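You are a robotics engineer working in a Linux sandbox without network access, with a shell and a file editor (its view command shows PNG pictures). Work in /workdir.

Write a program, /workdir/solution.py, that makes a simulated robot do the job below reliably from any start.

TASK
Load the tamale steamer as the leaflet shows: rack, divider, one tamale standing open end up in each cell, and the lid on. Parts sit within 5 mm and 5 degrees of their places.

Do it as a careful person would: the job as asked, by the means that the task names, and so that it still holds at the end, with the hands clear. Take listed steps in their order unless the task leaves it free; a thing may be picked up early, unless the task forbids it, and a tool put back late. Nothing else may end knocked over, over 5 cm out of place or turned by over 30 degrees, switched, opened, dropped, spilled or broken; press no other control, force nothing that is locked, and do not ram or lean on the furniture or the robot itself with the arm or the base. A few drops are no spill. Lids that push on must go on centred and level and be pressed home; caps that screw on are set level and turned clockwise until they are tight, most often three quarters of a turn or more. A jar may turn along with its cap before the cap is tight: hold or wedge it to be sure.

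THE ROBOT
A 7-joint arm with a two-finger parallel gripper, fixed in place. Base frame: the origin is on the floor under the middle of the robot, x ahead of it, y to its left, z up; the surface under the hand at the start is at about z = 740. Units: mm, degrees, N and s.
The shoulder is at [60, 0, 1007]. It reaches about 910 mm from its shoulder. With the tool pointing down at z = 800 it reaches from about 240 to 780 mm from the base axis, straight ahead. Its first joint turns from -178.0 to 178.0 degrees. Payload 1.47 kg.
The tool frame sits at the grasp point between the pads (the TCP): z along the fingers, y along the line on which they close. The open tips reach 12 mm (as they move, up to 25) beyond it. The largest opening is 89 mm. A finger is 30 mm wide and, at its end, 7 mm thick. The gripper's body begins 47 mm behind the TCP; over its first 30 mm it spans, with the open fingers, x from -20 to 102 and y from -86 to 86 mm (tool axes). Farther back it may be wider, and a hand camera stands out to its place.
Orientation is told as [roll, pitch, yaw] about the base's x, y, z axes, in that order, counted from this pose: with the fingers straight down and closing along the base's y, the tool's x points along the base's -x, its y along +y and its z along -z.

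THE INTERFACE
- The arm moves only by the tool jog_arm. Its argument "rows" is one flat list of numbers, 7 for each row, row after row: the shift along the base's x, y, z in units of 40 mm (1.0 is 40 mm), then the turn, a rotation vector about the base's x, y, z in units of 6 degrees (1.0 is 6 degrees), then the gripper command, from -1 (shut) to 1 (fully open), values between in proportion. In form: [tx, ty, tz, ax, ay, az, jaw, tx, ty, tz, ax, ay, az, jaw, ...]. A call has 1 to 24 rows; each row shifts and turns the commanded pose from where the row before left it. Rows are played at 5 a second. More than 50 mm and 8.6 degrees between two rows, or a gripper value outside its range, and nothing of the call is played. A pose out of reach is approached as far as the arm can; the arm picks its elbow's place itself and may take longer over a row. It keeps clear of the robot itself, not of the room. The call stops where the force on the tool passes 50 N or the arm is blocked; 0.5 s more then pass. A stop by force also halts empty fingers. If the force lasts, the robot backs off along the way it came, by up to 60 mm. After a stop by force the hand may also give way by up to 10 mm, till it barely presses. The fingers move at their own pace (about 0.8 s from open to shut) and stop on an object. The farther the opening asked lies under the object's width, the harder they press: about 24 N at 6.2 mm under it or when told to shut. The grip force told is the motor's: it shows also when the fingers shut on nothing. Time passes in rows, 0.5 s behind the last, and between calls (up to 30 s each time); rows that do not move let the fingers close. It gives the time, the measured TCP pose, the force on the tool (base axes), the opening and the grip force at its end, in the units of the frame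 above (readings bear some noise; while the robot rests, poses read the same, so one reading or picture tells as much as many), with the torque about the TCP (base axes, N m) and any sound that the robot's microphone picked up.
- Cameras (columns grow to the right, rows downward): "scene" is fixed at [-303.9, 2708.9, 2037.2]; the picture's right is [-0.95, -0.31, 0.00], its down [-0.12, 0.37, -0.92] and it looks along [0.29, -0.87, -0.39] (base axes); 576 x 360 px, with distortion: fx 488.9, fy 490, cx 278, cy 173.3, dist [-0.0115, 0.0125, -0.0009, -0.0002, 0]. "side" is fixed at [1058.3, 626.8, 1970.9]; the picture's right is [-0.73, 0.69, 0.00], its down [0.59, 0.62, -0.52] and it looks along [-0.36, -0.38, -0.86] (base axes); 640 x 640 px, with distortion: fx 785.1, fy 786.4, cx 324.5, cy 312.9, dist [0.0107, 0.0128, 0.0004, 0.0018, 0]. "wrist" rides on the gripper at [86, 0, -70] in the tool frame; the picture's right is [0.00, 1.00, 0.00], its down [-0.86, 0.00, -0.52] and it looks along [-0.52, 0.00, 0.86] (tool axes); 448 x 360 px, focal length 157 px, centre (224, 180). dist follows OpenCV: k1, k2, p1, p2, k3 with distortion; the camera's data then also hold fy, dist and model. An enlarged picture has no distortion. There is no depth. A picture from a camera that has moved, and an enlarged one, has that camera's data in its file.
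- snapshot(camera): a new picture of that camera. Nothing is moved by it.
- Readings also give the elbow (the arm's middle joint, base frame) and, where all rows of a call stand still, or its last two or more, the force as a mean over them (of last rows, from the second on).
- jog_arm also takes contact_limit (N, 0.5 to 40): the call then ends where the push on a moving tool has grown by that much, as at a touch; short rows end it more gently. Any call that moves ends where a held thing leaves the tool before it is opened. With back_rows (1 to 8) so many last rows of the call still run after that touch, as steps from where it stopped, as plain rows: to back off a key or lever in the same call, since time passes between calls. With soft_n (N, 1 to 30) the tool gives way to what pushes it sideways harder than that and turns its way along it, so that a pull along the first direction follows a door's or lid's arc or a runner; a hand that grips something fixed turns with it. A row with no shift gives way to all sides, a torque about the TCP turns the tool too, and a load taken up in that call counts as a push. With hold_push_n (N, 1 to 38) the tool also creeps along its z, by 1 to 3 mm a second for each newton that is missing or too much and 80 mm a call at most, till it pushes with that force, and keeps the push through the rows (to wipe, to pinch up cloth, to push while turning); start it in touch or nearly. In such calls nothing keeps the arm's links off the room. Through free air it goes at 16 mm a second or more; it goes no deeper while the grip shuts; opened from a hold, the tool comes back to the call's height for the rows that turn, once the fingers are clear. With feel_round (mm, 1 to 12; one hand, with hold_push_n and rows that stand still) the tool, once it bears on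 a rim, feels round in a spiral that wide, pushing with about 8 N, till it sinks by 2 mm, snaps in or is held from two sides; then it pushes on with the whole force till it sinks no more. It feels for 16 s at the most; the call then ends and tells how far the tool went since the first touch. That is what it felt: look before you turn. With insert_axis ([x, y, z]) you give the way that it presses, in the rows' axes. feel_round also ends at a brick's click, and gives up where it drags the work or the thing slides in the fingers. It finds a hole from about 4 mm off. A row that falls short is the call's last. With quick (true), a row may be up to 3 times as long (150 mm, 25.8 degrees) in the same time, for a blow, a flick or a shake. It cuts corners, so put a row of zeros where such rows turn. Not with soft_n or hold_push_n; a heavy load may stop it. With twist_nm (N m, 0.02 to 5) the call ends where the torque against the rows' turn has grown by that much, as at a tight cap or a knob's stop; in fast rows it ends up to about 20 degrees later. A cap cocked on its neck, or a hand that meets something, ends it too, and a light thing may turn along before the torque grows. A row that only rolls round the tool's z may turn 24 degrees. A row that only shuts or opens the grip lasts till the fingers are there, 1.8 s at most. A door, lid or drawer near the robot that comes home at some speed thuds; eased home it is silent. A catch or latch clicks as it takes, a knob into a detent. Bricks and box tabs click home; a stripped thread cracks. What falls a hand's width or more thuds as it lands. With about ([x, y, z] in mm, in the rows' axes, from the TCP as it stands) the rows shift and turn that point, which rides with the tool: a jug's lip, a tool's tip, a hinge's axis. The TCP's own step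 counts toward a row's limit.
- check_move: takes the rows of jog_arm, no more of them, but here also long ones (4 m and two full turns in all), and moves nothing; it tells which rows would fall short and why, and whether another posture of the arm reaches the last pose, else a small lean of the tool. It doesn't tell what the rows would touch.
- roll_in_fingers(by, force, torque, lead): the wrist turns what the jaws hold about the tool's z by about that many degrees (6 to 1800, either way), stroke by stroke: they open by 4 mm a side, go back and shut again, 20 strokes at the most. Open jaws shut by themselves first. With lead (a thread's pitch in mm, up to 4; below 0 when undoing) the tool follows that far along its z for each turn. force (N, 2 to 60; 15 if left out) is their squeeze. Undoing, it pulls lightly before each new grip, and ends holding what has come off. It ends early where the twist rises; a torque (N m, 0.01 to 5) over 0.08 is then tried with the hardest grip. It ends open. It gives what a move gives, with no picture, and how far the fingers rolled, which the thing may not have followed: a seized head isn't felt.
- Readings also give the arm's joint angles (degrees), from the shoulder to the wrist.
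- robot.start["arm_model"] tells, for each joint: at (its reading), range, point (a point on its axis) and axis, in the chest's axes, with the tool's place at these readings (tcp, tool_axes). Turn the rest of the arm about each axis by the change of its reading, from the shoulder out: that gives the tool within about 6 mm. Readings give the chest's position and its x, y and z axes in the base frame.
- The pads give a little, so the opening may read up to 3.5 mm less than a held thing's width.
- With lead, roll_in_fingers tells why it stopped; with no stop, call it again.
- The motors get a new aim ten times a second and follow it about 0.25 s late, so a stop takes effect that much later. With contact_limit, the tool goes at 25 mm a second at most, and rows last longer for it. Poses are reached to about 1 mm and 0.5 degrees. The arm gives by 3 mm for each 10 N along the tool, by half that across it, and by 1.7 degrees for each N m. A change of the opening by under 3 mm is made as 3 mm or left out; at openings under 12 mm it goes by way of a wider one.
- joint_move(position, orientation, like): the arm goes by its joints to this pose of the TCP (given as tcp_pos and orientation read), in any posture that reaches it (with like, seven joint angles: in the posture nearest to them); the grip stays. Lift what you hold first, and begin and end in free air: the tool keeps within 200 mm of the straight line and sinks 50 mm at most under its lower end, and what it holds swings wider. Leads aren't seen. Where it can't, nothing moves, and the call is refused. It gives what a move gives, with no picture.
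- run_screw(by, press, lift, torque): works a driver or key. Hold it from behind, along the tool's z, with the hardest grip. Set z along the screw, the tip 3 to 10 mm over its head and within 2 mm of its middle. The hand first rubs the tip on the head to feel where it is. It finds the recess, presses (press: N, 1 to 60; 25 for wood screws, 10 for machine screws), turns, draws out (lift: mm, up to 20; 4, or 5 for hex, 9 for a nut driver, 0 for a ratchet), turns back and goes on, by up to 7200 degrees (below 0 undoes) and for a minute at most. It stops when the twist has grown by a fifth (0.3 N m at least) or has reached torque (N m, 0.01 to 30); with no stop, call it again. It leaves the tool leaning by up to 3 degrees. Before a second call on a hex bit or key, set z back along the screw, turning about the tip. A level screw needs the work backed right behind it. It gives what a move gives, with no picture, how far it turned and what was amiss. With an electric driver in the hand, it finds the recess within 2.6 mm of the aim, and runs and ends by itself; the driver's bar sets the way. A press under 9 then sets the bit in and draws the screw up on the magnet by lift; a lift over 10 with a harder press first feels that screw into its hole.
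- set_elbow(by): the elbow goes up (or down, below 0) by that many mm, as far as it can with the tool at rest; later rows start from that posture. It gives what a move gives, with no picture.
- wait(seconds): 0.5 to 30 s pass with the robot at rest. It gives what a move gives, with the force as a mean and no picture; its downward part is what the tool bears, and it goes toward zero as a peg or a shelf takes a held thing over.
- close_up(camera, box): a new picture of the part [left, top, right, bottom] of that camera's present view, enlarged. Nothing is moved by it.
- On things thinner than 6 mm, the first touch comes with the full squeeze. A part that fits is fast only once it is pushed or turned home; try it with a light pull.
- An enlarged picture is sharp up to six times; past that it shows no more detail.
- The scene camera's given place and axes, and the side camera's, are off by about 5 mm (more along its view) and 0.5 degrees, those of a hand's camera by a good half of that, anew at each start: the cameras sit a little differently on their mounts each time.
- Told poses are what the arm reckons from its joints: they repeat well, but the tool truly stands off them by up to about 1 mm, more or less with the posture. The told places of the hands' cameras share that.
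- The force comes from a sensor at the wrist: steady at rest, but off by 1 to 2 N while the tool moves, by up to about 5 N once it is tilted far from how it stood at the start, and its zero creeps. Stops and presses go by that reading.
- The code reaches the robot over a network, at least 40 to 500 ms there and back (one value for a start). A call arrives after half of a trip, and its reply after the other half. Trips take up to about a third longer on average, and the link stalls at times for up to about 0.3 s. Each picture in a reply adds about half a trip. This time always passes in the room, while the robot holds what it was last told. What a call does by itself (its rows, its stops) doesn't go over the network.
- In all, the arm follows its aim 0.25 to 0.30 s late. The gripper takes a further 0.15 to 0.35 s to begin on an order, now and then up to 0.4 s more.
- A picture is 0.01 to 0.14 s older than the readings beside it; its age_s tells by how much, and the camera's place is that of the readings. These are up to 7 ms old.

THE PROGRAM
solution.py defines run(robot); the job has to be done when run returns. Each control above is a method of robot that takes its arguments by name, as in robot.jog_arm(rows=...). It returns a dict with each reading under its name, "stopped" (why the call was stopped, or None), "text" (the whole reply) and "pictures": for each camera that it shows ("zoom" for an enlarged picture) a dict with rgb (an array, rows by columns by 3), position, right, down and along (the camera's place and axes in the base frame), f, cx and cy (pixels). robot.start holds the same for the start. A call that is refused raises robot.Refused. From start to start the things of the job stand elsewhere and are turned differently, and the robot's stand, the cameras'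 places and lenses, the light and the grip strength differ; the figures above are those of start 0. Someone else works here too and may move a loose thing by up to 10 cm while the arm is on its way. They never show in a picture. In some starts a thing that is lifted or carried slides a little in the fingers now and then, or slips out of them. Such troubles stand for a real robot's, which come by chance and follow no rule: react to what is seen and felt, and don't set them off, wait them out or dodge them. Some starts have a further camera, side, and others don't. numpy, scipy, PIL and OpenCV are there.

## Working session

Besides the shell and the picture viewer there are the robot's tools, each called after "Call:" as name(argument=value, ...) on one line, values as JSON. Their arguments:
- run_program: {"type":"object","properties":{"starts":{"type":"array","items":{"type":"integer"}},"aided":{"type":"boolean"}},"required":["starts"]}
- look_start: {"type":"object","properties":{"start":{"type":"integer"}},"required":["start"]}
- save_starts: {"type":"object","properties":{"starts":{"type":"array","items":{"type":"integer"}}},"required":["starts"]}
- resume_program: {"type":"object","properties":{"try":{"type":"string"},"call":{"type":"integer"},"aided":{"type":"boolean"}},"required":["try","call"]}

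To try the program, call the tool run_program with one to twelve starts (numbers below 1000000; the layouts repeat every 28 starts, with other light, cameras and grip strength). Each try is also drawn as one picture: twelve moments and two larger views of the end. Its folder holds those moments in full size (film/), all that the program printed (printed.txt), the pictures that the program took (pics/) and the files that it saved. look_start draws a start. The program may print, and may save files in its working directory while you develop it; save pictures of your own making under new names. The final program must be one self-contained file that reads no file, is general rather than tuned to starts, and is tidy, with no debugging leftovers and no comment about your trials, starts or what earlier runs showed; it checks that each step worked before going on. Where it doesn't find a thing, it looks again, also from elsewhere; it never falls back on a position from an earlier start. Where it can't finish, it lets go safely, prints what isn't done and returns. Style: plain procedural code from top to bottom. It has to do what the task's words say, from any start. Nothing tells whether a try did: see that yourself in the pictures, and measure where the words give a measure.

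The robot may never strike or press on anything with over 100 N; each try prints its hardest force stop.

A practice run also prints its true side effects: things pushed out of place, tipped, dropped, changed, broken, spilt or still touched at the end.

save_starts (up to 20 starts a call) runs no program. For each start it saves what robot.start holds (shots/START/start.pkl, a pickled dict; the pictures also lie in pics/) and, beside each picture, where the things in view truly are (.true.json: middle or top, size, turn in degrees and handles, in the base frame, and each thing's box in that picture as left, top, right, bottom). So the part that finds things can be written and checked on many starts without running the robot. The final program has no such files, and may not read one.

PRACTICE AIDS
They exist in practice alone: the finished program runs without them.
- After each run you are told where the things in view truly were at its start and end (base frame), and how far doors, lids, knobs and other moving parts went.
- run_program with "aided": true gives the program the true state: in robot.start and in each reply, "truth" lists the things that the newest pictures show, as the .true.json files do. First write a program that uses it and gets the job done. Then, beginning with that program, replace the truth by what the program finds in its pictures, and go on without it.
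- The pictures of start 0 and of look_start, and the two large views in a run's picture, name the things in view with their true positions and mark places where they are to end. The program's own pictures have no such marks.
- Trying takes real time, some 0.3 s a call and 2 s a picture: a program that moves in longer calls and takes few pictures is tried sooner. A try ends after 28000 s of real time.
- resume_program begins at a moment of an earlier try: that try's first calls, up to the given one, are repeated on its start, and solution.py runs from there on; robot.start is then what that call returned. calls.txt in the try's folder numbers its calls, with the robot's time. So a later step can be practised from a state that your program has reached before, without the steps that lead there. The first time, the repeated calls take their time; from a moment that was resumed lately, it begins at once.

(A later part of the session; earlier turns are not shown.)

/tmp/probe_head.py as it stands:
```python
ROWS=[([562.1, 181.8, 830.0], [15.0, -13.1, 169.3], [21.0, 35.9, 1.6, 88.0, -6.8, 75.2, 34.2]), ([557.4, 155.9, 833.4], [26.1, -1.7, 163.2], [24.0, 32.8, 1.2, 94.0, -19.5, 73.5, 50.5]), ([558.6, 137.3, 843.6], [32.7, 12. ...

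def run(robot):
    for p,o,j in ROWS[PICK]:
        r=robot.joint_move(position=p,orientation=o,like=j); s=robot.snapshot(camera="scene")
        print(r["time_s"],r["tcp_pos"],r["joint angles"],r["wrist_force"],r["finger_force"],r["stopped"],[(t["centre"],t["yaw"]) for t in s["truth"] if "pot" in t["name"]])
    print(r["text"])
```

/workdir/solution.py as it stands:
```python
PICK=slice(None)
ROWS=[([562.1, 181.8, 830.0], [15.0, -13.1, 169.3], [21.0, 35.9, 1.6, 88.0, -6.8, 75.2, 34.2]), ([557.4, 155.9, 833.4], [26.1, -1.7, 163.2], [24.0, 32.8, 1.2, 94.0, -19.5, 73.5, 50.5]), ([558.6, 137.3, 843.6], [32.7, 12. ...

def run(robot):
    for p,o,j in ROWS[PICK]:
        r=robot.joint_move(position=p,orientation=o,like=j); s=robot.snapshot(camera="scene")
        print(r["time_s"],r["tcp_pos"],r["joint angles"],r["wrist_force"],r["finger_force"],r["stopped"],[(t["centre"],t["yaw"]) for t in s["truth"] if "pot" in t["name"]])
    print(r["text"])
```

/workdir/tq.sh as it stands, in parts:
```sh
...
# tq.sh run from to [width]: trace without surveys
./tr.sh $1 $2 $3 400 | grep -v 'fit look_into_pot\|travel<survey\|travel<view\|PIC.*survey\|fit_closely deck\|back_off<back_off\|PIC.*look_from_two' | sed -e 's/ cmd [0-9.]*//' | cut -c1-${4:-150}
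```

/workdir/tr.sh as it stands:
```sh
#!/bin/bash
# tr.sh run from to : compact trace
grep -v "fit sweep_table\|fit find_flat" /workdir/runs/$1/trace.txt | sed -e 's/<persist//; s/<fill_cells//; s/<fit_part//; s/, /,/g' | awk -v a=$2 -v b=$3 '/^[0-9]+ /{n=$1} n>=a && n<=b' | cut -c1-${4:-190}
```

Call:
resume_program(try="020_start38", call=461, aided=true)

```text
start 38: the program ran to its end; ended at 922 s after 16 calls; force stops 0; side effects: steamer tamale is still touched; picture: runs/021_start38/film.png
truly, at the start (base frame, mm): steamer pot middle [456.0, 0.0, 819.0], turned 1.0 degrees; steamer rack middle [395.0, -234.0, 814.0], turned -92.0 degrees; steamer divider middle [620.0, -227.0, 796.0], turned -65.0 degrees; husk tamale middle [410.0, 412.0, 768.0], turned -90.0 degrees; husk tamale middle [410.0, 334.0, 768.0], turned -90.0 degrees; husk tamale middle [410.0, 256.0, 768.0], turned -90.0 degrees; husk tamale middle [411.0, 178.0, 768.0], turned -90.0 degrees; husk tamale middle [558.0, 373.0, 768.0], turned -90.0 degrees; husk tamale middle [558.0, 295.0, 768.0], turned -90.0 degrees; husk tamale middle [558.0, 217.0, 768.0], turned -90.0 degrees; steamer lid middle [506.0, -511.0, 766.0], turned -65.0 degrees; tamale board middle [485.0, 295.0, 746.0], turned -90.0 degrees
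truly, at the end (base frame, mm): steamer pot middle [456.0, 0.0, 819.0], turned 1.0 degrees; steamer divider middle [455.0, 4.0, 826.0], turned -51.0 degrees; husk tamale middle [398.0, 26.0, 827.0], turned 155.0 degrees; husk tamale middle [441.0, 63.0, 827.0], turned 104.0 degrees; husk tamale middle [496.0, 51.0, 827.0], turned 52.0 degrees; husk tamale middle [520.0, 1.0, 827.0], turned 2.0 degrees; husk tamale middle [558.0, 373.0, 768.0], turned -90.0 degrees; husk tamale middle [561.0, 296.0, 768.0], turned -90.0 degrees; husk tamale middle [576.0, 189.0, 898.0], turned -118.0 degrees; steamer lid middle [506.0, -511.0, 766.0], turned -65.0 degrees; tamale board middle [485.0, 295.0, 746.0], turned -90.0 degrees; steamer leaflet middle [806.0, 209.0, 873.0], turned -93.0 degrees
909.1 [562.2, 182.1, 830.0] [21.3, 35.9, 1.3, 88.0, -6.5, 75.3, 34.0] [0.2, -0.6, -1.2] 7.2 None [([456.0, 0.0, 819.0], 1.0)]
910.8 [557.7, 155.8, 833.7] [24.6, 32.7, 0.6, 94.1, -19.3, 73.4, 50.6] [0.1, -0.5, -1.1] 6.9 None [([456.0, 0.0, 819.0], 1.0)]
912.5 [558.9, 136.6, 843.6] [27.5, 29.6, 0.3, 100.0, -31.9, 71.7, 66.4] [0.0, -1.2, -1.6] 7.2 None [([456.0, 0.0, 819.0], 1.0)]
914.2 [563.9, 127.7, 859.0] [30.7, 26.4, -0.4, 106.0, -44.5, 69.9, 82.6] [0.1, -1.6, -1.0] 6.1 None [([456.0, 0.0, 819.0], 1.0)]
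915.9 [569.5, 129.8, 875.2] [33.2, 23.2, -0.1, 112.2, -57.7, 68.0, 99.3] [0.0, -1.7, -1.0] 6.8 None [([456.0, 0.0, 819.0], 1.0)]
917.6 [573.2, 142.3, 891.2] [37.2, 20.2, -1.5, 118.1, -70.2, 66.2, 115.6] [0.3, -1.3, -1.3] 6.8 None [([456.0, 0.0, 819.0], 1.0)]
919.3 [572.8, 164.7, 904.3] [40.2, 17.4, -1.8, 123.7, -82.6, 64.7, 131.4] [0.1, -1.7, -1.3] 6.3 None [([456.0, 0.0, 819.0], 1.0)]
921.0 [563.2, 193.8, 913.2] [42.3, 14.1, -1.3, 130.0, -95.9, 63.0, 148.2] [0.2, -1.4, -1.3] 6.7 None [([456.0, 0.0, 819.0], 1.0)]
time_s: 921.0
tcp_pos: [563.2, 193.8, 913.2]
orientation: [-17.9, 71.1, 133.3]
wrist_force: [0.2, -1.4, -1.3]
moment: [0.07, 0.14, 0.12]
grip_width: 44.9
finger_force: 6.7
joint angles: [42.3, 14.1, -1.3, 130.0, -95.9, 63.0, 148.2]
elbow: [151.1, 81.0, 1278.0]
chest position: [0.1, 0.1, 1007.0]
chest axes: [[1.0, 0.0, 0.0], [0.0, 1.0, 0.0], [0.0, 0.0, 1.0]]
```

```bash
cd /workdir && (echo "PICK=slice(7,8)"; cat /tmp/probe_head.py) > solution.py
```

```text
(no output)
```

Call:
resume_program(try="020_start38", call=461, aided=true)

```text
start 38: the program ran to its end; ended at 912 s after 2 calls; force stops 0; side effects: steamer tamale is still touched; picture: runs/022_start38/film.png
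truly, at the start (base frame, mm): steamer pot middle [456.0, 0.0, 819.0], turned 1.0 degrees; steamer rack middle [395.0, -234.0, 814.0], turned -92.0 degrees; steamer divider middle [620.0, -227.0, 796.0], turned -65.0 degrees; husk tamale middle [410.0, 412.0, 768.0], turned -90.0 degrees; husk tamale middle [410.0, 334.0, 768.0], turned -90.0 degrees; husk tamale middle [410.0, 256.0, 768.0], turned -90.0 degrees; husk tamale middle [411.0, 178.0, 768.0], turned -90.0 degrees; husk tamale middle [558.0, 373.0, 768.0], turned -90.0 degrees; husk tamale middle [558.0, 295.0, 768.0], turned -90.0 degrees; husk tamale middle [558.0, 217.0, 768.0], turned -90.0 degrees; steamer lid middle [506.0, -511.0, 766.0], turned -65.0 degrees; tamale board middle [485.0, 295.0, 746.0], turned -90.0 degrees
truly, at the end (base frame, mm): steamer pot middle [451.0, -2.0, 819.0], turned 3.0 degrees; steamer divider middle [450.0, 2.0, 826.0], turned -48.0 degrees; husk tamale middle [392.0, 22.0, 827.0], turned 158.0 degrees; husk tamale middle [433.0, 60.0, 827.0], turned 106.0 degrees; husk tamale middle [489.0, 50.0, 827.0], turned 54.0 degrees; husk tamale middle [515.0, 1.0, 827.0], turned 4.0 degrees; husk tamale middle [558.0, 373.0, 768.0], turned -90.0 degrees; husk tamale middle [561.0, 296.0, 768.0], turned -90.0 degrees; husk tamale middle [577.0, 188.0, 905.0], turned -120.0 degrees; steamer lid middle [506.0, -511.0, 766.0], turned -65.0 degrees; tamale board middle [485.0, 295.0, 746.0], turned -90.0 degrees; steamer leaflet middle [806.0, 209.0, 873.0], turned -93.0 degrees
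911.6 [563.6, 193.9, 913.1] [41.3, 14.0, -0.2, 130.2, -96.5, 63.2, 148.3] [0.5, -1.4, -1.6] 7.3 None [([451.0, -2.0, 819.0], 3.0)]
time_s: 911.6
tcp_pos: [563.6, 193.9, 913.1]
orientation: [-17.7, 71.2, 133.7]
wrist_force: [0.5, -1.4, -1.6]
moment: [0.04, 0.1, 0.12]
grip_width: 44.9
finger_force: 7.3
joint angles: [41.3, 14.0, -0.2, 130.2, -96.5, 63.2, 148.3]
elbow: [152.1, 80.0, 1279.1]
chest position: [0.1, 0.1, 1007.0]
chest axes: [[1.0, 0.0001, 0.0], [-0.0001, 1.0, 0.0], [0.0, 0.0, 1.0]]
```

```bash
cd /workdir && grep -h -B1 -A0 "travel.*left the tool" runs/*/trace.txt | grep -v "^--" | sed -e 's/F \[[^]]*\]//; s/cmd [0-9.]*//; s/, /,/g' | cut -c1-170; ./tr.sh 020_start32 538 543 | grep plan;  ls runs/022_start38/film
```

```text
36 95.3 travel<put_down<move [362.4,-119.4,1032.9] [0.1,0.8,98.8]  w 14.1 24.1  q [-23,-30,2,134,0,76,60] 
37 97.2 travel<put_down<move [456.8,25.2,1112.4] [0.0,0.1,177.2]  w 0.0 19.8  q [3,-15,1,109,0,86,6] the held thing left the tool; the commanded pose is now the 
128 258.1 jog<pick_up<move [498.8,219.2,904.2] [0.0,0.1,53.4]  w 30.4 6.9  q [26,8,0,118,0,54,153] 
129 260.6 travel<put_down<move [544.1,198.7,946.5] [-0.1,-0.1,121.1]  w 27.6 0.1  q [19,11,3,107,-1,62,82] the held thing left the tool; the commanded pose is now the 
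36 79.6 travel<put_down<move [362.7,-203.0,1061.7] [0.1,0.3,144.0]  w 14.0 27.9  q [-34,-22,0,124,0,79,2] 
37 81.4 travel<put_down<move [425.3,-9.6,1062.1] [0.5,0.1,175.4]  w 0.0 20.7  q [-1,-22,0,123,-1,79,4] the held thing left the tool; the commanded pose is now the 
134 278.8 jog<pick_up<move [395.6,216.5,832.4] [-0.2,-20.1,-173.1]  w 45.2 4.0  q [29,12,0,124,8,63,17] 
135 282.0 travel<put_down<move [321.9,163.6,827.1] [0.2,33.9,154.6]  w 43.6 0.1  q [47,-19,0,166,-60,38,123] the held thing left the tool; the commanded pose is now the 
234 436.4 jog<pick_up<move [352.5,444.1,903.8] [-0.1,0.1,-148.8]  w 30.4 6.5  q [55,15,1,109,0,56,26] 
235 438.3 travel<come_alongside<put_down [526.9,114.0,1017.0] [-0.4,-0.4,153.2]  w 30.0 5.3  q [19,1,-5,108,1,72,40] the held thing left the tool; the commanded pose is n
286 524.2 travel<put_down<move [437.9,551.7,883.6] [0.1,-9.7,173.4]  w 45.2 3.6  q [51,52,3,53,6,80,58] 
287 527.6 travel<put_down<move [425.3,574.3,921.3] [-26.8,79.0,135.3]  w 43.2 0.1  q [79,55,-1,69,-78,89,129] the held thing left the tool; the commanded pose is now the 
541 995.2 jog<pick_up<move [422.5,390.8,831.9] [0.0,-19.9,-165.3]  w 43.2 4.4  q [42,34,2,91,9,73,25] 
542 999.0 travel<put_down<move [408.5,394.9,893.7] [-10.7,62.1,130.4]  w 40.8 0.1  q [72,31,-1,102,-57,83,141] the held thing left the tool; the commanded pose is now the
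104 200.8 jog<pick_up<move [448.8,176.7,904.5] [-0.2,0.0,79.3]  w 30.7 4.2  q [22,-4,2,132,0,52,125] 
105 203.6 travel<come_alongside<put_down [543.4,120.3,997.2] [0.1,0.2,161.9]  w 30.0 2.6  q [16,4,-2,107,0,69,32] the held thing left the tool; the commanded pose is now 
178 357.7 jog<pick_up<move [380.6,149.1,832.9] [-0.1,0.1,0.1]  w 44.6 2.8  q [27,-8,-2,151,0,38,-155] 
179 359.3 travel<put_down<move [369.9,144.5,882.2] [0.7,-1.3,-0.1]  w 43.2 0.5  q [27,-18,-2,151,-1,46,-154] the held thing left the tool; the commanded pose is now the 
322 634.6 jog<pick_up<move [407.3,415.0,904.4] [0.0,0.1,-142.2]  w 30.7 4.8  q [49,17,1,106,0,57,12] 
323 636.2 travel<come_alongside<put_down [534.9,230.3,977.7] [0.3,1.1,179.6]  w 28.7 0.1  q [26,10,0,103,-1,66,27] the held thing left the tool; the commanded pose is now
00_906s.png
01_906s.png
02_906s.png
03_912s.png
04_912s.png
05_912s.png
06_912s.png
07_912s.png
08_912s.png
09_912s.png
10_912s.png
11_912s.png
```

```bash
cd /workdir && cat mk.sh && wc -l src/*.py && cat src/10_head.py src/20_arm.py
```

```text
#!/bin/bash
cd /workdir; cat src/[0-9]*.py ${1:+$@} > solution.py; python3 -m py_compile solution.py && wc -l solution.py
  149 src/10_head.py
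  231 src/20_arm.py
  121 src/30_shapes.py
  178 src/40_vision.py
  407 src/50_finding.py
  373 src/60_job.py
  165 src/dev_aided.py
   11 src/dev_drop.py
   73 src/dev_tail.py
 1708 total
"""Loads the tamale steamer: rack, divider, seven upright tamales, lid.

Only the wrist camera is used. Things are found by fitting their outlines to the edges in its
pictures. A tamale is first stood up on the board, then taken from above and lowered into its cell.
Poses are 4 x 4 matrices in the base frame; lengths are in mm and angles in degrees.
"""
import warnings

import cv2
import numpy as np
from numpy.linalg import inv
from scipy.optimize import least_squares
from scipy.spatial import ConvexHull
from scipy.spatial.transform import Rotation

warnings.filterwarnings("ignore", "Gimbal lock")

# Sizes of the things; heights count from each thing's own foot.
TABLE_Z = 740.0
POT_RADIUS, POT_BORE, POT_HEIGHT, POT_FLOOR = 96.6, 92.6, 158.0, 4.0
HANDLE_REACH, HANDLE_HEIGHT, HANDLE_RADIUS = 124.0, 139.5, 4.5
RACK_RADIUS, RACK_DECK, RACK_HEIGHT, POST_RADIUS = 90.2, 26.0, 148.0, 7.0
DECK_THICKNESS, RACK_HOLE_RADIUS, RACK_HOLE_RINGS = 3.0, 2.9, ((21.6, 8), (39.6, 14), (57.6, 20), (75.6, 26))
LEG_RING, LEG_RADIUS = 73.3, 4.6
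VANE_RADIUS, VANE_HEIGHT, VANE_HALF = 88.7, 65.5, 1.0
TUBE_RADIUS, TUBE_BORE, TUBE_HEIGHT = 12.2, 8.0, 112.3
LID_RADIUS, LID_LIP, LID_EDGE, LID_HEIGHT = 99.0, 8.0, 9.6, 53.0
KNOB_RADIUS, KNOB_EDGE = 16.8, 49.5
TAMALE_WIDTH, TAMALE_THICKNESS, TAMALE_LENGTH = 47.0, 33.0, 114.0
BOARD_HALF_X, BOARD_HALF_Y, BOARD_HEIGHT = 155.0, 160.0, 12.0
LEAFLET_HALF_WIDTH, LEAFLET_DEPTH, LEAFLET_HEIGHT = 212.0, 148.0, 265.0

# A tamale's husk and tie as ovals (z, half width, half thickness, y), and its frayed rim.
HUSK_SECTIONS = ((-55.3, 19.8, 12.3, -2.8), (-48.2, 22.6, 16.2, -1.3), (-30.0, 23.9, 17.2, -1.0),
                 (0.0, 24.0, 17.0, -0.7), (25.0, 23.1, 14.6, -0.5), (50.0, 20.0, 13.0, 0.0))
TIE, TIE_HALF = (-12.9, 25.4, 18.1, -0.6), 2.0
RIM_HALF_WIDTHS = (19.6, 18.4, 17.2, 19.7, 19.2, 19.7, 20.1, 18.7, 17.8, 18.5, 17.5, 20.4, 20.5, 20.8, 20.9, 19.7, 19.2, 21.2,
                   21.1, 22.0, 21.7, 19.4, 19.7, 17.4, 19.8, 19.9, 19.8, 20.0, 18.8, 17.2, 18.2, 18.3, 19.3, 20.6, 19.9)
RIM_HEIGHTS = (58.9, 55.2, 52.1, 56.0, 58.7, 57.4, 54.3, 52.4, 53.3, 55.8, 58.3, 58.5, 55.6, 52.7, 52.2, 56.7, 58.7, 52.0,
               53.0, 58.7, 56.4, 52.1, 52.6, 56.3, 58.1, 58.3, 55.5, 53.4, 52.2, 54.4, 57.6, 58.8, 56.3, 52.4, 54.6)

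CELLS = 7
CELL_ANGLE = 360.0 / CELLS
CELL_RADIUS = 64.0

# Where the steel parts are held: the height of the pads on the post, tube or knob, and its width.
HOLDS = {"rack": (131, 2 * POST_RADIUS), "divider": (93, 2 * TUBE_RADIUS), "lid": (44, 2 * KNOB_RADIUS)}
# For a part that lies on its side: the height of the pads, and the hand's leans from its axis.
SIDE_HOLDS = {"rack": (88, (80, 90, 70, 60, 50)), "divider": (85, (60, 70, 50))}
# The tilts in which a part that has fallen over comes to rest on a level top.
RESTING_TILTS = {"rack": (125.3,), "divider": (90, 145.4), "lid": ()}

APPROACH = 80.0
FULL_OPENING = 88.8
SHOULDER = np.array([60.0, 0.0, 0.0])


class Mishap(Exception):
    """A step went wrong; a fresh look may mend it."""


# ---------------------------------------------------------------- poses

def shift(x, y, z):
    pose = np.eye(4)
    pose[:3, 3] = x, y, z
    return pose


def turn(axis, degrees):
    pose = np.eye(4)
    pose[:3, :3] = Rotation.from_euler(axis, degrees, degrees=True).as_matrix()
    return pose


def upright(x, y, z, yaw):
    return shift(x, y, z) @ turn("z", yaw)


def hand_down(yaw=0.0, lean=0.0):
    """Fingers down, the camera's side towards yaw; a positive lean raises the camera."""
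    return turn("z", yaw) @ turn("y", -lean) @ np.diag([1.0, -1.0, -1.0, 1.0])


def lying(x, y, z, yaw, pitch=0.0, roll=0.0):
    """A tamale on its side with its open end towards yaw."""
    return upright(x, y, z, yaw) @ turn("y", 90 - pitch) @ turn("z", roll - 90)


def turned(pose, angles, axis="z"):
    return [pose @ turn(axis, angle) for angle in angles]


def raised(pose, height):
    return shift(0, 0, height) @ pose


def apply(pose, points):
    """Points (n x 3) carried by one pose or by a stack of poses."""
    return points @ np.swapaxes(pose[..., :3, :3], -1, -2) + pose[..., None, :3, 3]


def heading(vector):
    return np.degrees(np.arctan2(vector[1], vector[0]))


def tilt(pose):
    return np.degrees(np.arccos(np.clip(pose[2, 2], -1, 1)))


def wrap(angle, period=360.0):
    return (angle + period / 2) % period - period / 2


def bearing(pose):
    """The direction of a pose from the shoulder."""
    return heading(pose[:3, 3] - SHOULDER)


def apart(pose, other):
    """Level distance between two poses."""
    return np.linalg.norm(pose[:2, 3] - other[:2, 3])


def mismatch(pose, other):
    """Distance and angle between two poses."""
    return (np.linalg.norm(pose[:3, 3] - other[:3, 3]),
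            np.degrees(Rotation.from_matrix(pose[:3, :3] @ other[:3, :3].T).magnitude()))


def nudge(pose, step):
    """The pose shifted and turned along and about its own axes."""
    change = shift(*step[:3])
    change[:3, :3] = Rotation.from_rotvec(step[3:], degrees=True).as_matrix()
    return pose @ change


def circle(radius, z, count):
    angles = np.arange(count) * 2 * np.pi / count
    return np.column_stack([radius * np.cos(angles), radius * np.sin(angles), np.full(count, float(z))])


def grid(reach, step, axes=((1, 0, 0), (0, 1, 0))):
    """Offsets that fill a disc in the plane of two axes."""
    steps = np.arange(-(reach // step), reach // step + 1) * step
    pairs = np.stack(np.meshgrid(steps, steps), -1).reshape(-1, 2)
    return pairs[np.hypot(*pairs.T) <= reach] @ np.array(axes, float)


# ---------------------------------------------------------------- the arm's kinematics

def read_arm_model(start):
    model = start["arm_model"]
    chest = np.eye(4)
    chest[:3, :3] = np.transpose(start["chest axes"])
    chest[:3, 3] = start["chest position"]
    axes = np.array(model["axis"]) @ chest[:3, :3].T
    tool = np.eye(4)
    tool[:3, :3] = Rotation.from_matrix(np.transpose(model["tool_axes"])).as_matrix()
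    tool[:3, 3] = model["tcp"]
    return {"at": np.array(model["at"]), "range": np.array(model["range"]), "tool": chest @ tool,
            "points": apply(chest, np.array(model["point"])),
            "axes": axes / np.linalg.norm(axes, axis=1, keepdims=True)}


def forward(arm, joints):
    """Tool poses, and a point and the direction of each joint's axis, for n x 7 joint angles."""
    chain = np.tile(np.eye(4), (len(joints), 1, 1))
    points, axes = [], []
    for point, axis, angle in zip(arm["points"], arm["axes"], np.radians(joints - arm["at"]).T):
        points.append(chain[:, :3, :3] @ point + chain[:, :3, 3])
        axes.append(chain[:, :3, :3] @ axis)
        link = np.tile(np.eye(4), (len(joints), 1, 1))
        link[:, :3, :3] = Rotation.from_rotvec(angle[:, None] * axis).as_matrix()
        link[:, :3, 3] = point - link[:, :3, :3] @ point
        chain = chain @ link
    return chain @ arm["tool"], np.stack(points, 1), np.stack(axes, 1)


def inverse(arm, poses):
    """Joint angles for a stack of tool poses, and which of the poses are in easy reach.

    The elbow stays up and the wrist is bent so that its bulk lies above the tool's axis.
    """
    poses = np.array(poses)
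    wrist = poses[:, :3, 3] - 250 * poses[:, :3, 2] - arm["points"][0]
    joints = np.tile([0.0, 25.0, 0.0, 90.0, 0.0, 70.0, 0.0], (len(poses), 1))
    joints[:, 0] = heading(wrist.T)
    for joint, column in ((4, 2), (6, 0)):
        tools, _, axes = forward(arm, joints)
        axis, have, want = axes[:, joint], tools[:, :3, column], poses[:, :3, column]
        along = (have * axis).sum(1) * (want * axis).sum(1)
        joints[:, joint] = np.degrees(np.arctan2((np.cross(have, want) * axis).sum(1), (have * want).sum(1) - along))
    free = [0, 1, 3, 4, 5, 6]
    for _ in range(25):
        tools, points, axes = forward(arm, joints)
        twist = Rotation.from_matrix(poses[:, :3, :3] @ np.swapaxes(tools[:, :3, :3], 1, 2)).as_rotvec()
        error = np.hstack([(poses[:, :3, 3] - tools[:, :3, 3]) / 300, twist])
        columns = np.concatenate([np.cross(axes, tools[:, None, :3, 3] - points) / 300, axes], 2)[:, free]
        step = np.linalg.solve(columns @ np.swapaxes(columns, 1, 2) + 1e-3 * np.eye(6), columns @ error[..., None])
        step = np.degrees(step[..., 0])
        joints[:, free] += step / np.maximum(1, np.abs(step).max(1, keepdims=True) / 25)
        joints = np.clip(wrap(joints), [-120, -45, 0, 36, -180, 15, -180], [120, 105, 0, 162, 180, 140, 180])
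    inside = ((joints > arm["range"][:, 0] + 6) & (joints < arm["range"][:, 1] - 6)).all(1)
    return joints, inside & (np.linalg.norm(error, axis=1) < 2e-3)


# ---------------------------------------------------------------- clearance

def tip_reach(opening):
    """How far the fingertips stand out beyond the TCP."""
    return np.interp(opening, [0, 35, 47, 62, 75, FULL_OPENING], [25, 25, 23.5, 21, 17, 12])


def hand_spheres(opening):
    """Spheres (x, y, z, radius; tool frame) that cover the fingers, the gripper's body and the camera."""
    tip, half = tip_reach(opening), opening / 2
    apex = np.interp(opening, [0, 35, 62, FULL_OPENING], [50, 62, 72, 80])
    spheres = [(0, 0, -150, 40), (0, 0, -190, 42), (0, 0, -235, 44), (-42, 0, -104, 27), (90, 0, -78, 21),
               (55, 0, -105, 10)]
    for side in (-1, 1):
        spheres += [(x, side * (half + 3.5), tip - back, 3.5) for x in (-12, 0, 12) for back in (3.5, 15, 28)]
        spheres += [(0, side * (half + 6), tip - back, 8) for back in (18, 30)]
        spheres += [(x, side * (half + 10), tip - 47, 8) for x in (-7, 7)]
        spheres += [(0, side * (apex + half + 10) / 2, tip - 63, 10), (0, side * apex, tip - 80, 10),
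                    (0, side * 28, -70, 27), (0, side * 22, -110, 33), (0, side * 45, -160, 12)]
    return np.array(spheres + [(0, 0, -70, 25)], float)


def load_spheres(kind):
    """Spheres that cover a carried thing, in its own frame."""
    if kind == "tamale":
        return np.array([(x, 0, z, 16.5) for x in (-7, 7) for z in (-40, -20, 0, 20, 40)])
    radius, top = {"rack": (RACK_RADIUS, RACK_DECK), "divider": (VANE_RADIUS, VANE_HEIGHT),
                   "lid": (LID_RADIUS, LID_EDGE)}[kind]
    count = CELLS if kind == "divider" else 24
    rings = [circle(r, z, count) for r in (radius - 5, radius / 2) for z in (5, top / 2, top - 5)]
    centres = np.vstack([*rings, circle(BLOCKS[kind][-1][3] - 5, BLOCKS[kind][-1][5] - 5, 6)])
    return np.column_stack([centres, np.full(len(centres), 5.0)])


def underside(kind, pose):
    """The height of a thing's lowest point."""
    spheres = load_spheres(kind)
    return (apply(pose, spheres[:, :3])[:, 2] - spheres[:, 3]).min()


# Blocks that cover each thing, in its own frame: x, half length, half width, rounding, bottom, top, wall.
BLOCKS = {
    "pot": [(0, 0, 0, POT_RADIUS, 0, POT_HEIGHT, POT_RADIUS - POT_BORE),
            (-112, 8, 27, 9, 130, 146, np.inf), (112, 8, 27, 9, 130, 146, np.inf)],
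    "rack": [(0, 0, 0, RACK_RADIUS, 0, RACK_DECK, np.inf), (0, 0, 0, POST_RADIUS, 0, RACK_HEIGHT, np.inf)],
    "divider": [(0, 0, 0, VANE_RADIUS, 0, VANE_HEIGHT, np.inf), (0, 0, 0, TUBE_RADIUS, 0, TUBE_HEIGHT, np.inf)],
    "lid": [(0, 0, 0, LID_RADIUS, 0, 18, np.inf), (0, 0, 0, 55, 0, 27, np.inf),
            (0, 0, 0, KNOB_RADIUS, 0, LID_HEIGHT, np.inf)],
    "tamale": [(0, 7, 0, 16.5, -57, 20, np.inf), (0, 8, 0, 14.5, 20, 58, np.inf)],
    "board": [(0, BOARD_HALF_X, BOARD_HALF_Y, 0, 0, BOARD_HEIGHT, np.inf)],
    "leaflet": [(LEAFLET_DEPTH * k / 8 + 30, 30, LEAFLET_HALF_WIDTH, 0, 0, LEAFLET_HEIGHT * (k + 1) / 8, np.inf)
                for k in range(8)]}


def kind_of(name):
    return name.split()[0]


def gap_to_things(world, centres, radii, ignore=()):
    """For each set of spheres (centres: n x m x 3), the least gap to the table and the things on it."""
    gap = centres[..., 2] - (0 if "table" in ignore else TABLE_Z)
    for name, pose in world["things"].items():
        if name in ignore:
            continue
        x, y, z = np.moveaxis(apply(inv(pose), centres), -1, 0)
        for middle, length, width, rounding, bottom, top, wall in BLOCKS[kind_of(name)]:
            along, across = np.abs(x - middle) - length, np.abs(y) - width
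            side = np.hypot(np.maximum(along, 0), np.maximum(across, 0)) + np.minimum(np.maximum(along, across), 0)
            side, end = np.maximum(side - rounding, rounding - side - wall), np.maximum(z - top, bottom - z)
            outside = np.hypot(np.maximum(side, 0), np.maximum(end, 0))
            gap = np.minimum(gap, outside + np.minimum(np.maximum(side, end), 0))
    return (gap - radii).min(-1)


def clearance(world, joints, opening, load=None, ignore=()):
    """The least gap of the arm, the hand and its load (kind, pose in the tool frame) in each posture."""
    tools, points, axes = forward(world["arm"], joints)
    spheres = hand_spheres(opening)
    if load:
        carried = load_spheres(load[0])
        spheres = np.vstack([spheres, np.column_stack([apply(load[1], carried[:, :3]), carried[:, 3]])])
    elbow, wrist = points[:, 3], points[:, 4]
    links = [wrist, wrist + 55 * axes[:, 5], wrist - 55 * axes[:, 5], wrist - 90 * axes[:, 4],
             wrist - 180 * axes[:, 4], (elbow + wrist) / 2, elbow]
    centres = np.concatenate([apply(tools, spheres[:, :3]), np.stack(links, 1)], 1)
    return gap_to_things(world, centres, np.r_[spheres[:, 3], 50, 46, 46, 60, 55, 55, 70], ignore)


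def room(world, poses, opening, ignore=()):
    """The clearance at each of the tool poses; -inf where one is out of reach."""
    gaps = np.full(len(poses), -np.inf)
    if len(poses):
        joints, reached = inverse(world["arm"], poses)
        if reached.any():
            gaps[reached] = clearance(world, joints[reached], opening, ignore=ignore)
    return gaps


# ---------------------------------------------------------------- moving

def note(world, reply, aim=None):
    """Keeps the robot's newest readings and the pose that it is told to hold. Tells whether it was stopped."""
    world["tool"] = shift(*reply["tcp_pos"]) @ turn("xyz", reply["orientation"]) @ np.diag([-1.0, 1.0, -1.0, 1.0])
    world["joints"] = np.array(reply["joint angles"])
    world["opening"], world["grip force"] = reply["grip_width"], reply["finger_force"]
    stopped = reply.get("stopped") or ""
    world["aim"] = world["tool"] if aim is None or stopped else aim
    if world["held"]:
        kind = kind_of(world["held"])
        shut = world["opening"] < world["width"] - 7 or "left the tool" in stopped
        if world["grip force"] < 1 if kind == "tamale" else shut:
            world["held"] = None
            raise Mishap(f"the {kind} slipped out of the fingers")
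    return bool(stopped)


def jog(world, goal, step=30.0, **options):
    """Moves the tool straight to a pose, step mm a row. Tells whether it was stopped on the way."""
    way = goal[:3, 3] - world["aim"][:3, 3]
    twist = Rotation.from_matrix(goal[:3, :3] @ world["aim"][:3, :3].T).as_rotvec(degrees=True)
    count = int(max(1, np.ceil(np.linalg.norm(way) / step), np.ceil(np.linalg.norm(twist) / 5)))
    row = [*(way / count / 40).tolist(), *(twist / count / 6).tolist(), world["jaw"]]
    for done in range(0, count, 24):
        if note(world, world["robot"].jog_arm(rows=row * min(24, count - done), **options), goal):
            return True
    return False


def set_opening(world, opening):
    world["jaw"] = float(np.clip(2 * opening / FULL_OPENING - 1, -1, 1))
    note(world, world["robot"].jog_arm(rows=[0, 0, 0, 0, 0, 0, world["jaw"]] * 3), world["aim"])


def subdivided(route, most):
    """The postures that follow the first of a route, with more between them where a joint turns over most degrees."""
    return np.vstack([np.linspace(a, b, 2 + int(np.abs(b - a).max() / most))[1:] for a, b in zip(route, route[1:])])


def clear_route(world, end):
    """Postures that lead to the end posture, rising on the way as far as is needed to clear everything."""
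    start, load = world["joints"], world["held"] and (kind_of(world["held"]), world["grip"])
    gaps = clearance(world, np.array([start, end]), world["opening"], load)
    if gaps[1] < -8:
        raise Mishap("there is no room for the hand")
    least = min(20, gaps.min() - max(2, gaps.min() / 3))
    lifts = [(a, b) for a in range(0, 41, 5) for b in range(0, 41, 5)]
    for lift in sorted(lifts, key=lambda lift: sum(lift) + max(lift)):
        vias = [joints + by * np.array([0, -1, 0, 0, 0, np.cos(np.radians(joints[4])), 0])
                for joints, by in zip((start, end), lift) if by]
        route = [start, *vias, end]
        if clearance(world, subdivided(route, 1.5), world["opening"], load).min() >= least:
            return subdivided(route, 140)
    raise Mishap("there is no clear way for the arm")


def travel(world, goal):
    """Takes the tool to a pose through free air: straight if it is near, else by the joints."""
    distance, angle = mismatch(goal, world["aim"])
    if distance < 25 and angle < 12:
        stopped = distance + angle > 0.3 and jog(world, goal, 8)
    else:
        (end,), (reached,) = inverse(world["arm"], [goal])
        if not reached:
            raise Mishap("a place is out of the arm's reach")
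        route, stopped = clear_route(world, end), False
        for joints, pose in zip(route, [*forward(world["arm"], route)[0][:-1], goal]):
            angles = Rotation.from_matrix(pose[:3, :3] @ np.diag([-1.0, 1.0, -1.0])).as_euler("xyz", degrees=True)
            stopped = stopped or note(world, world["robot"].joint_move(
                position=pose[:3, 3].tolist(), orientation=angles.tolist(), like=joints.tolist()), pose)
    if stopped:
        raise Mishap("the arm was stopped on its way")
```

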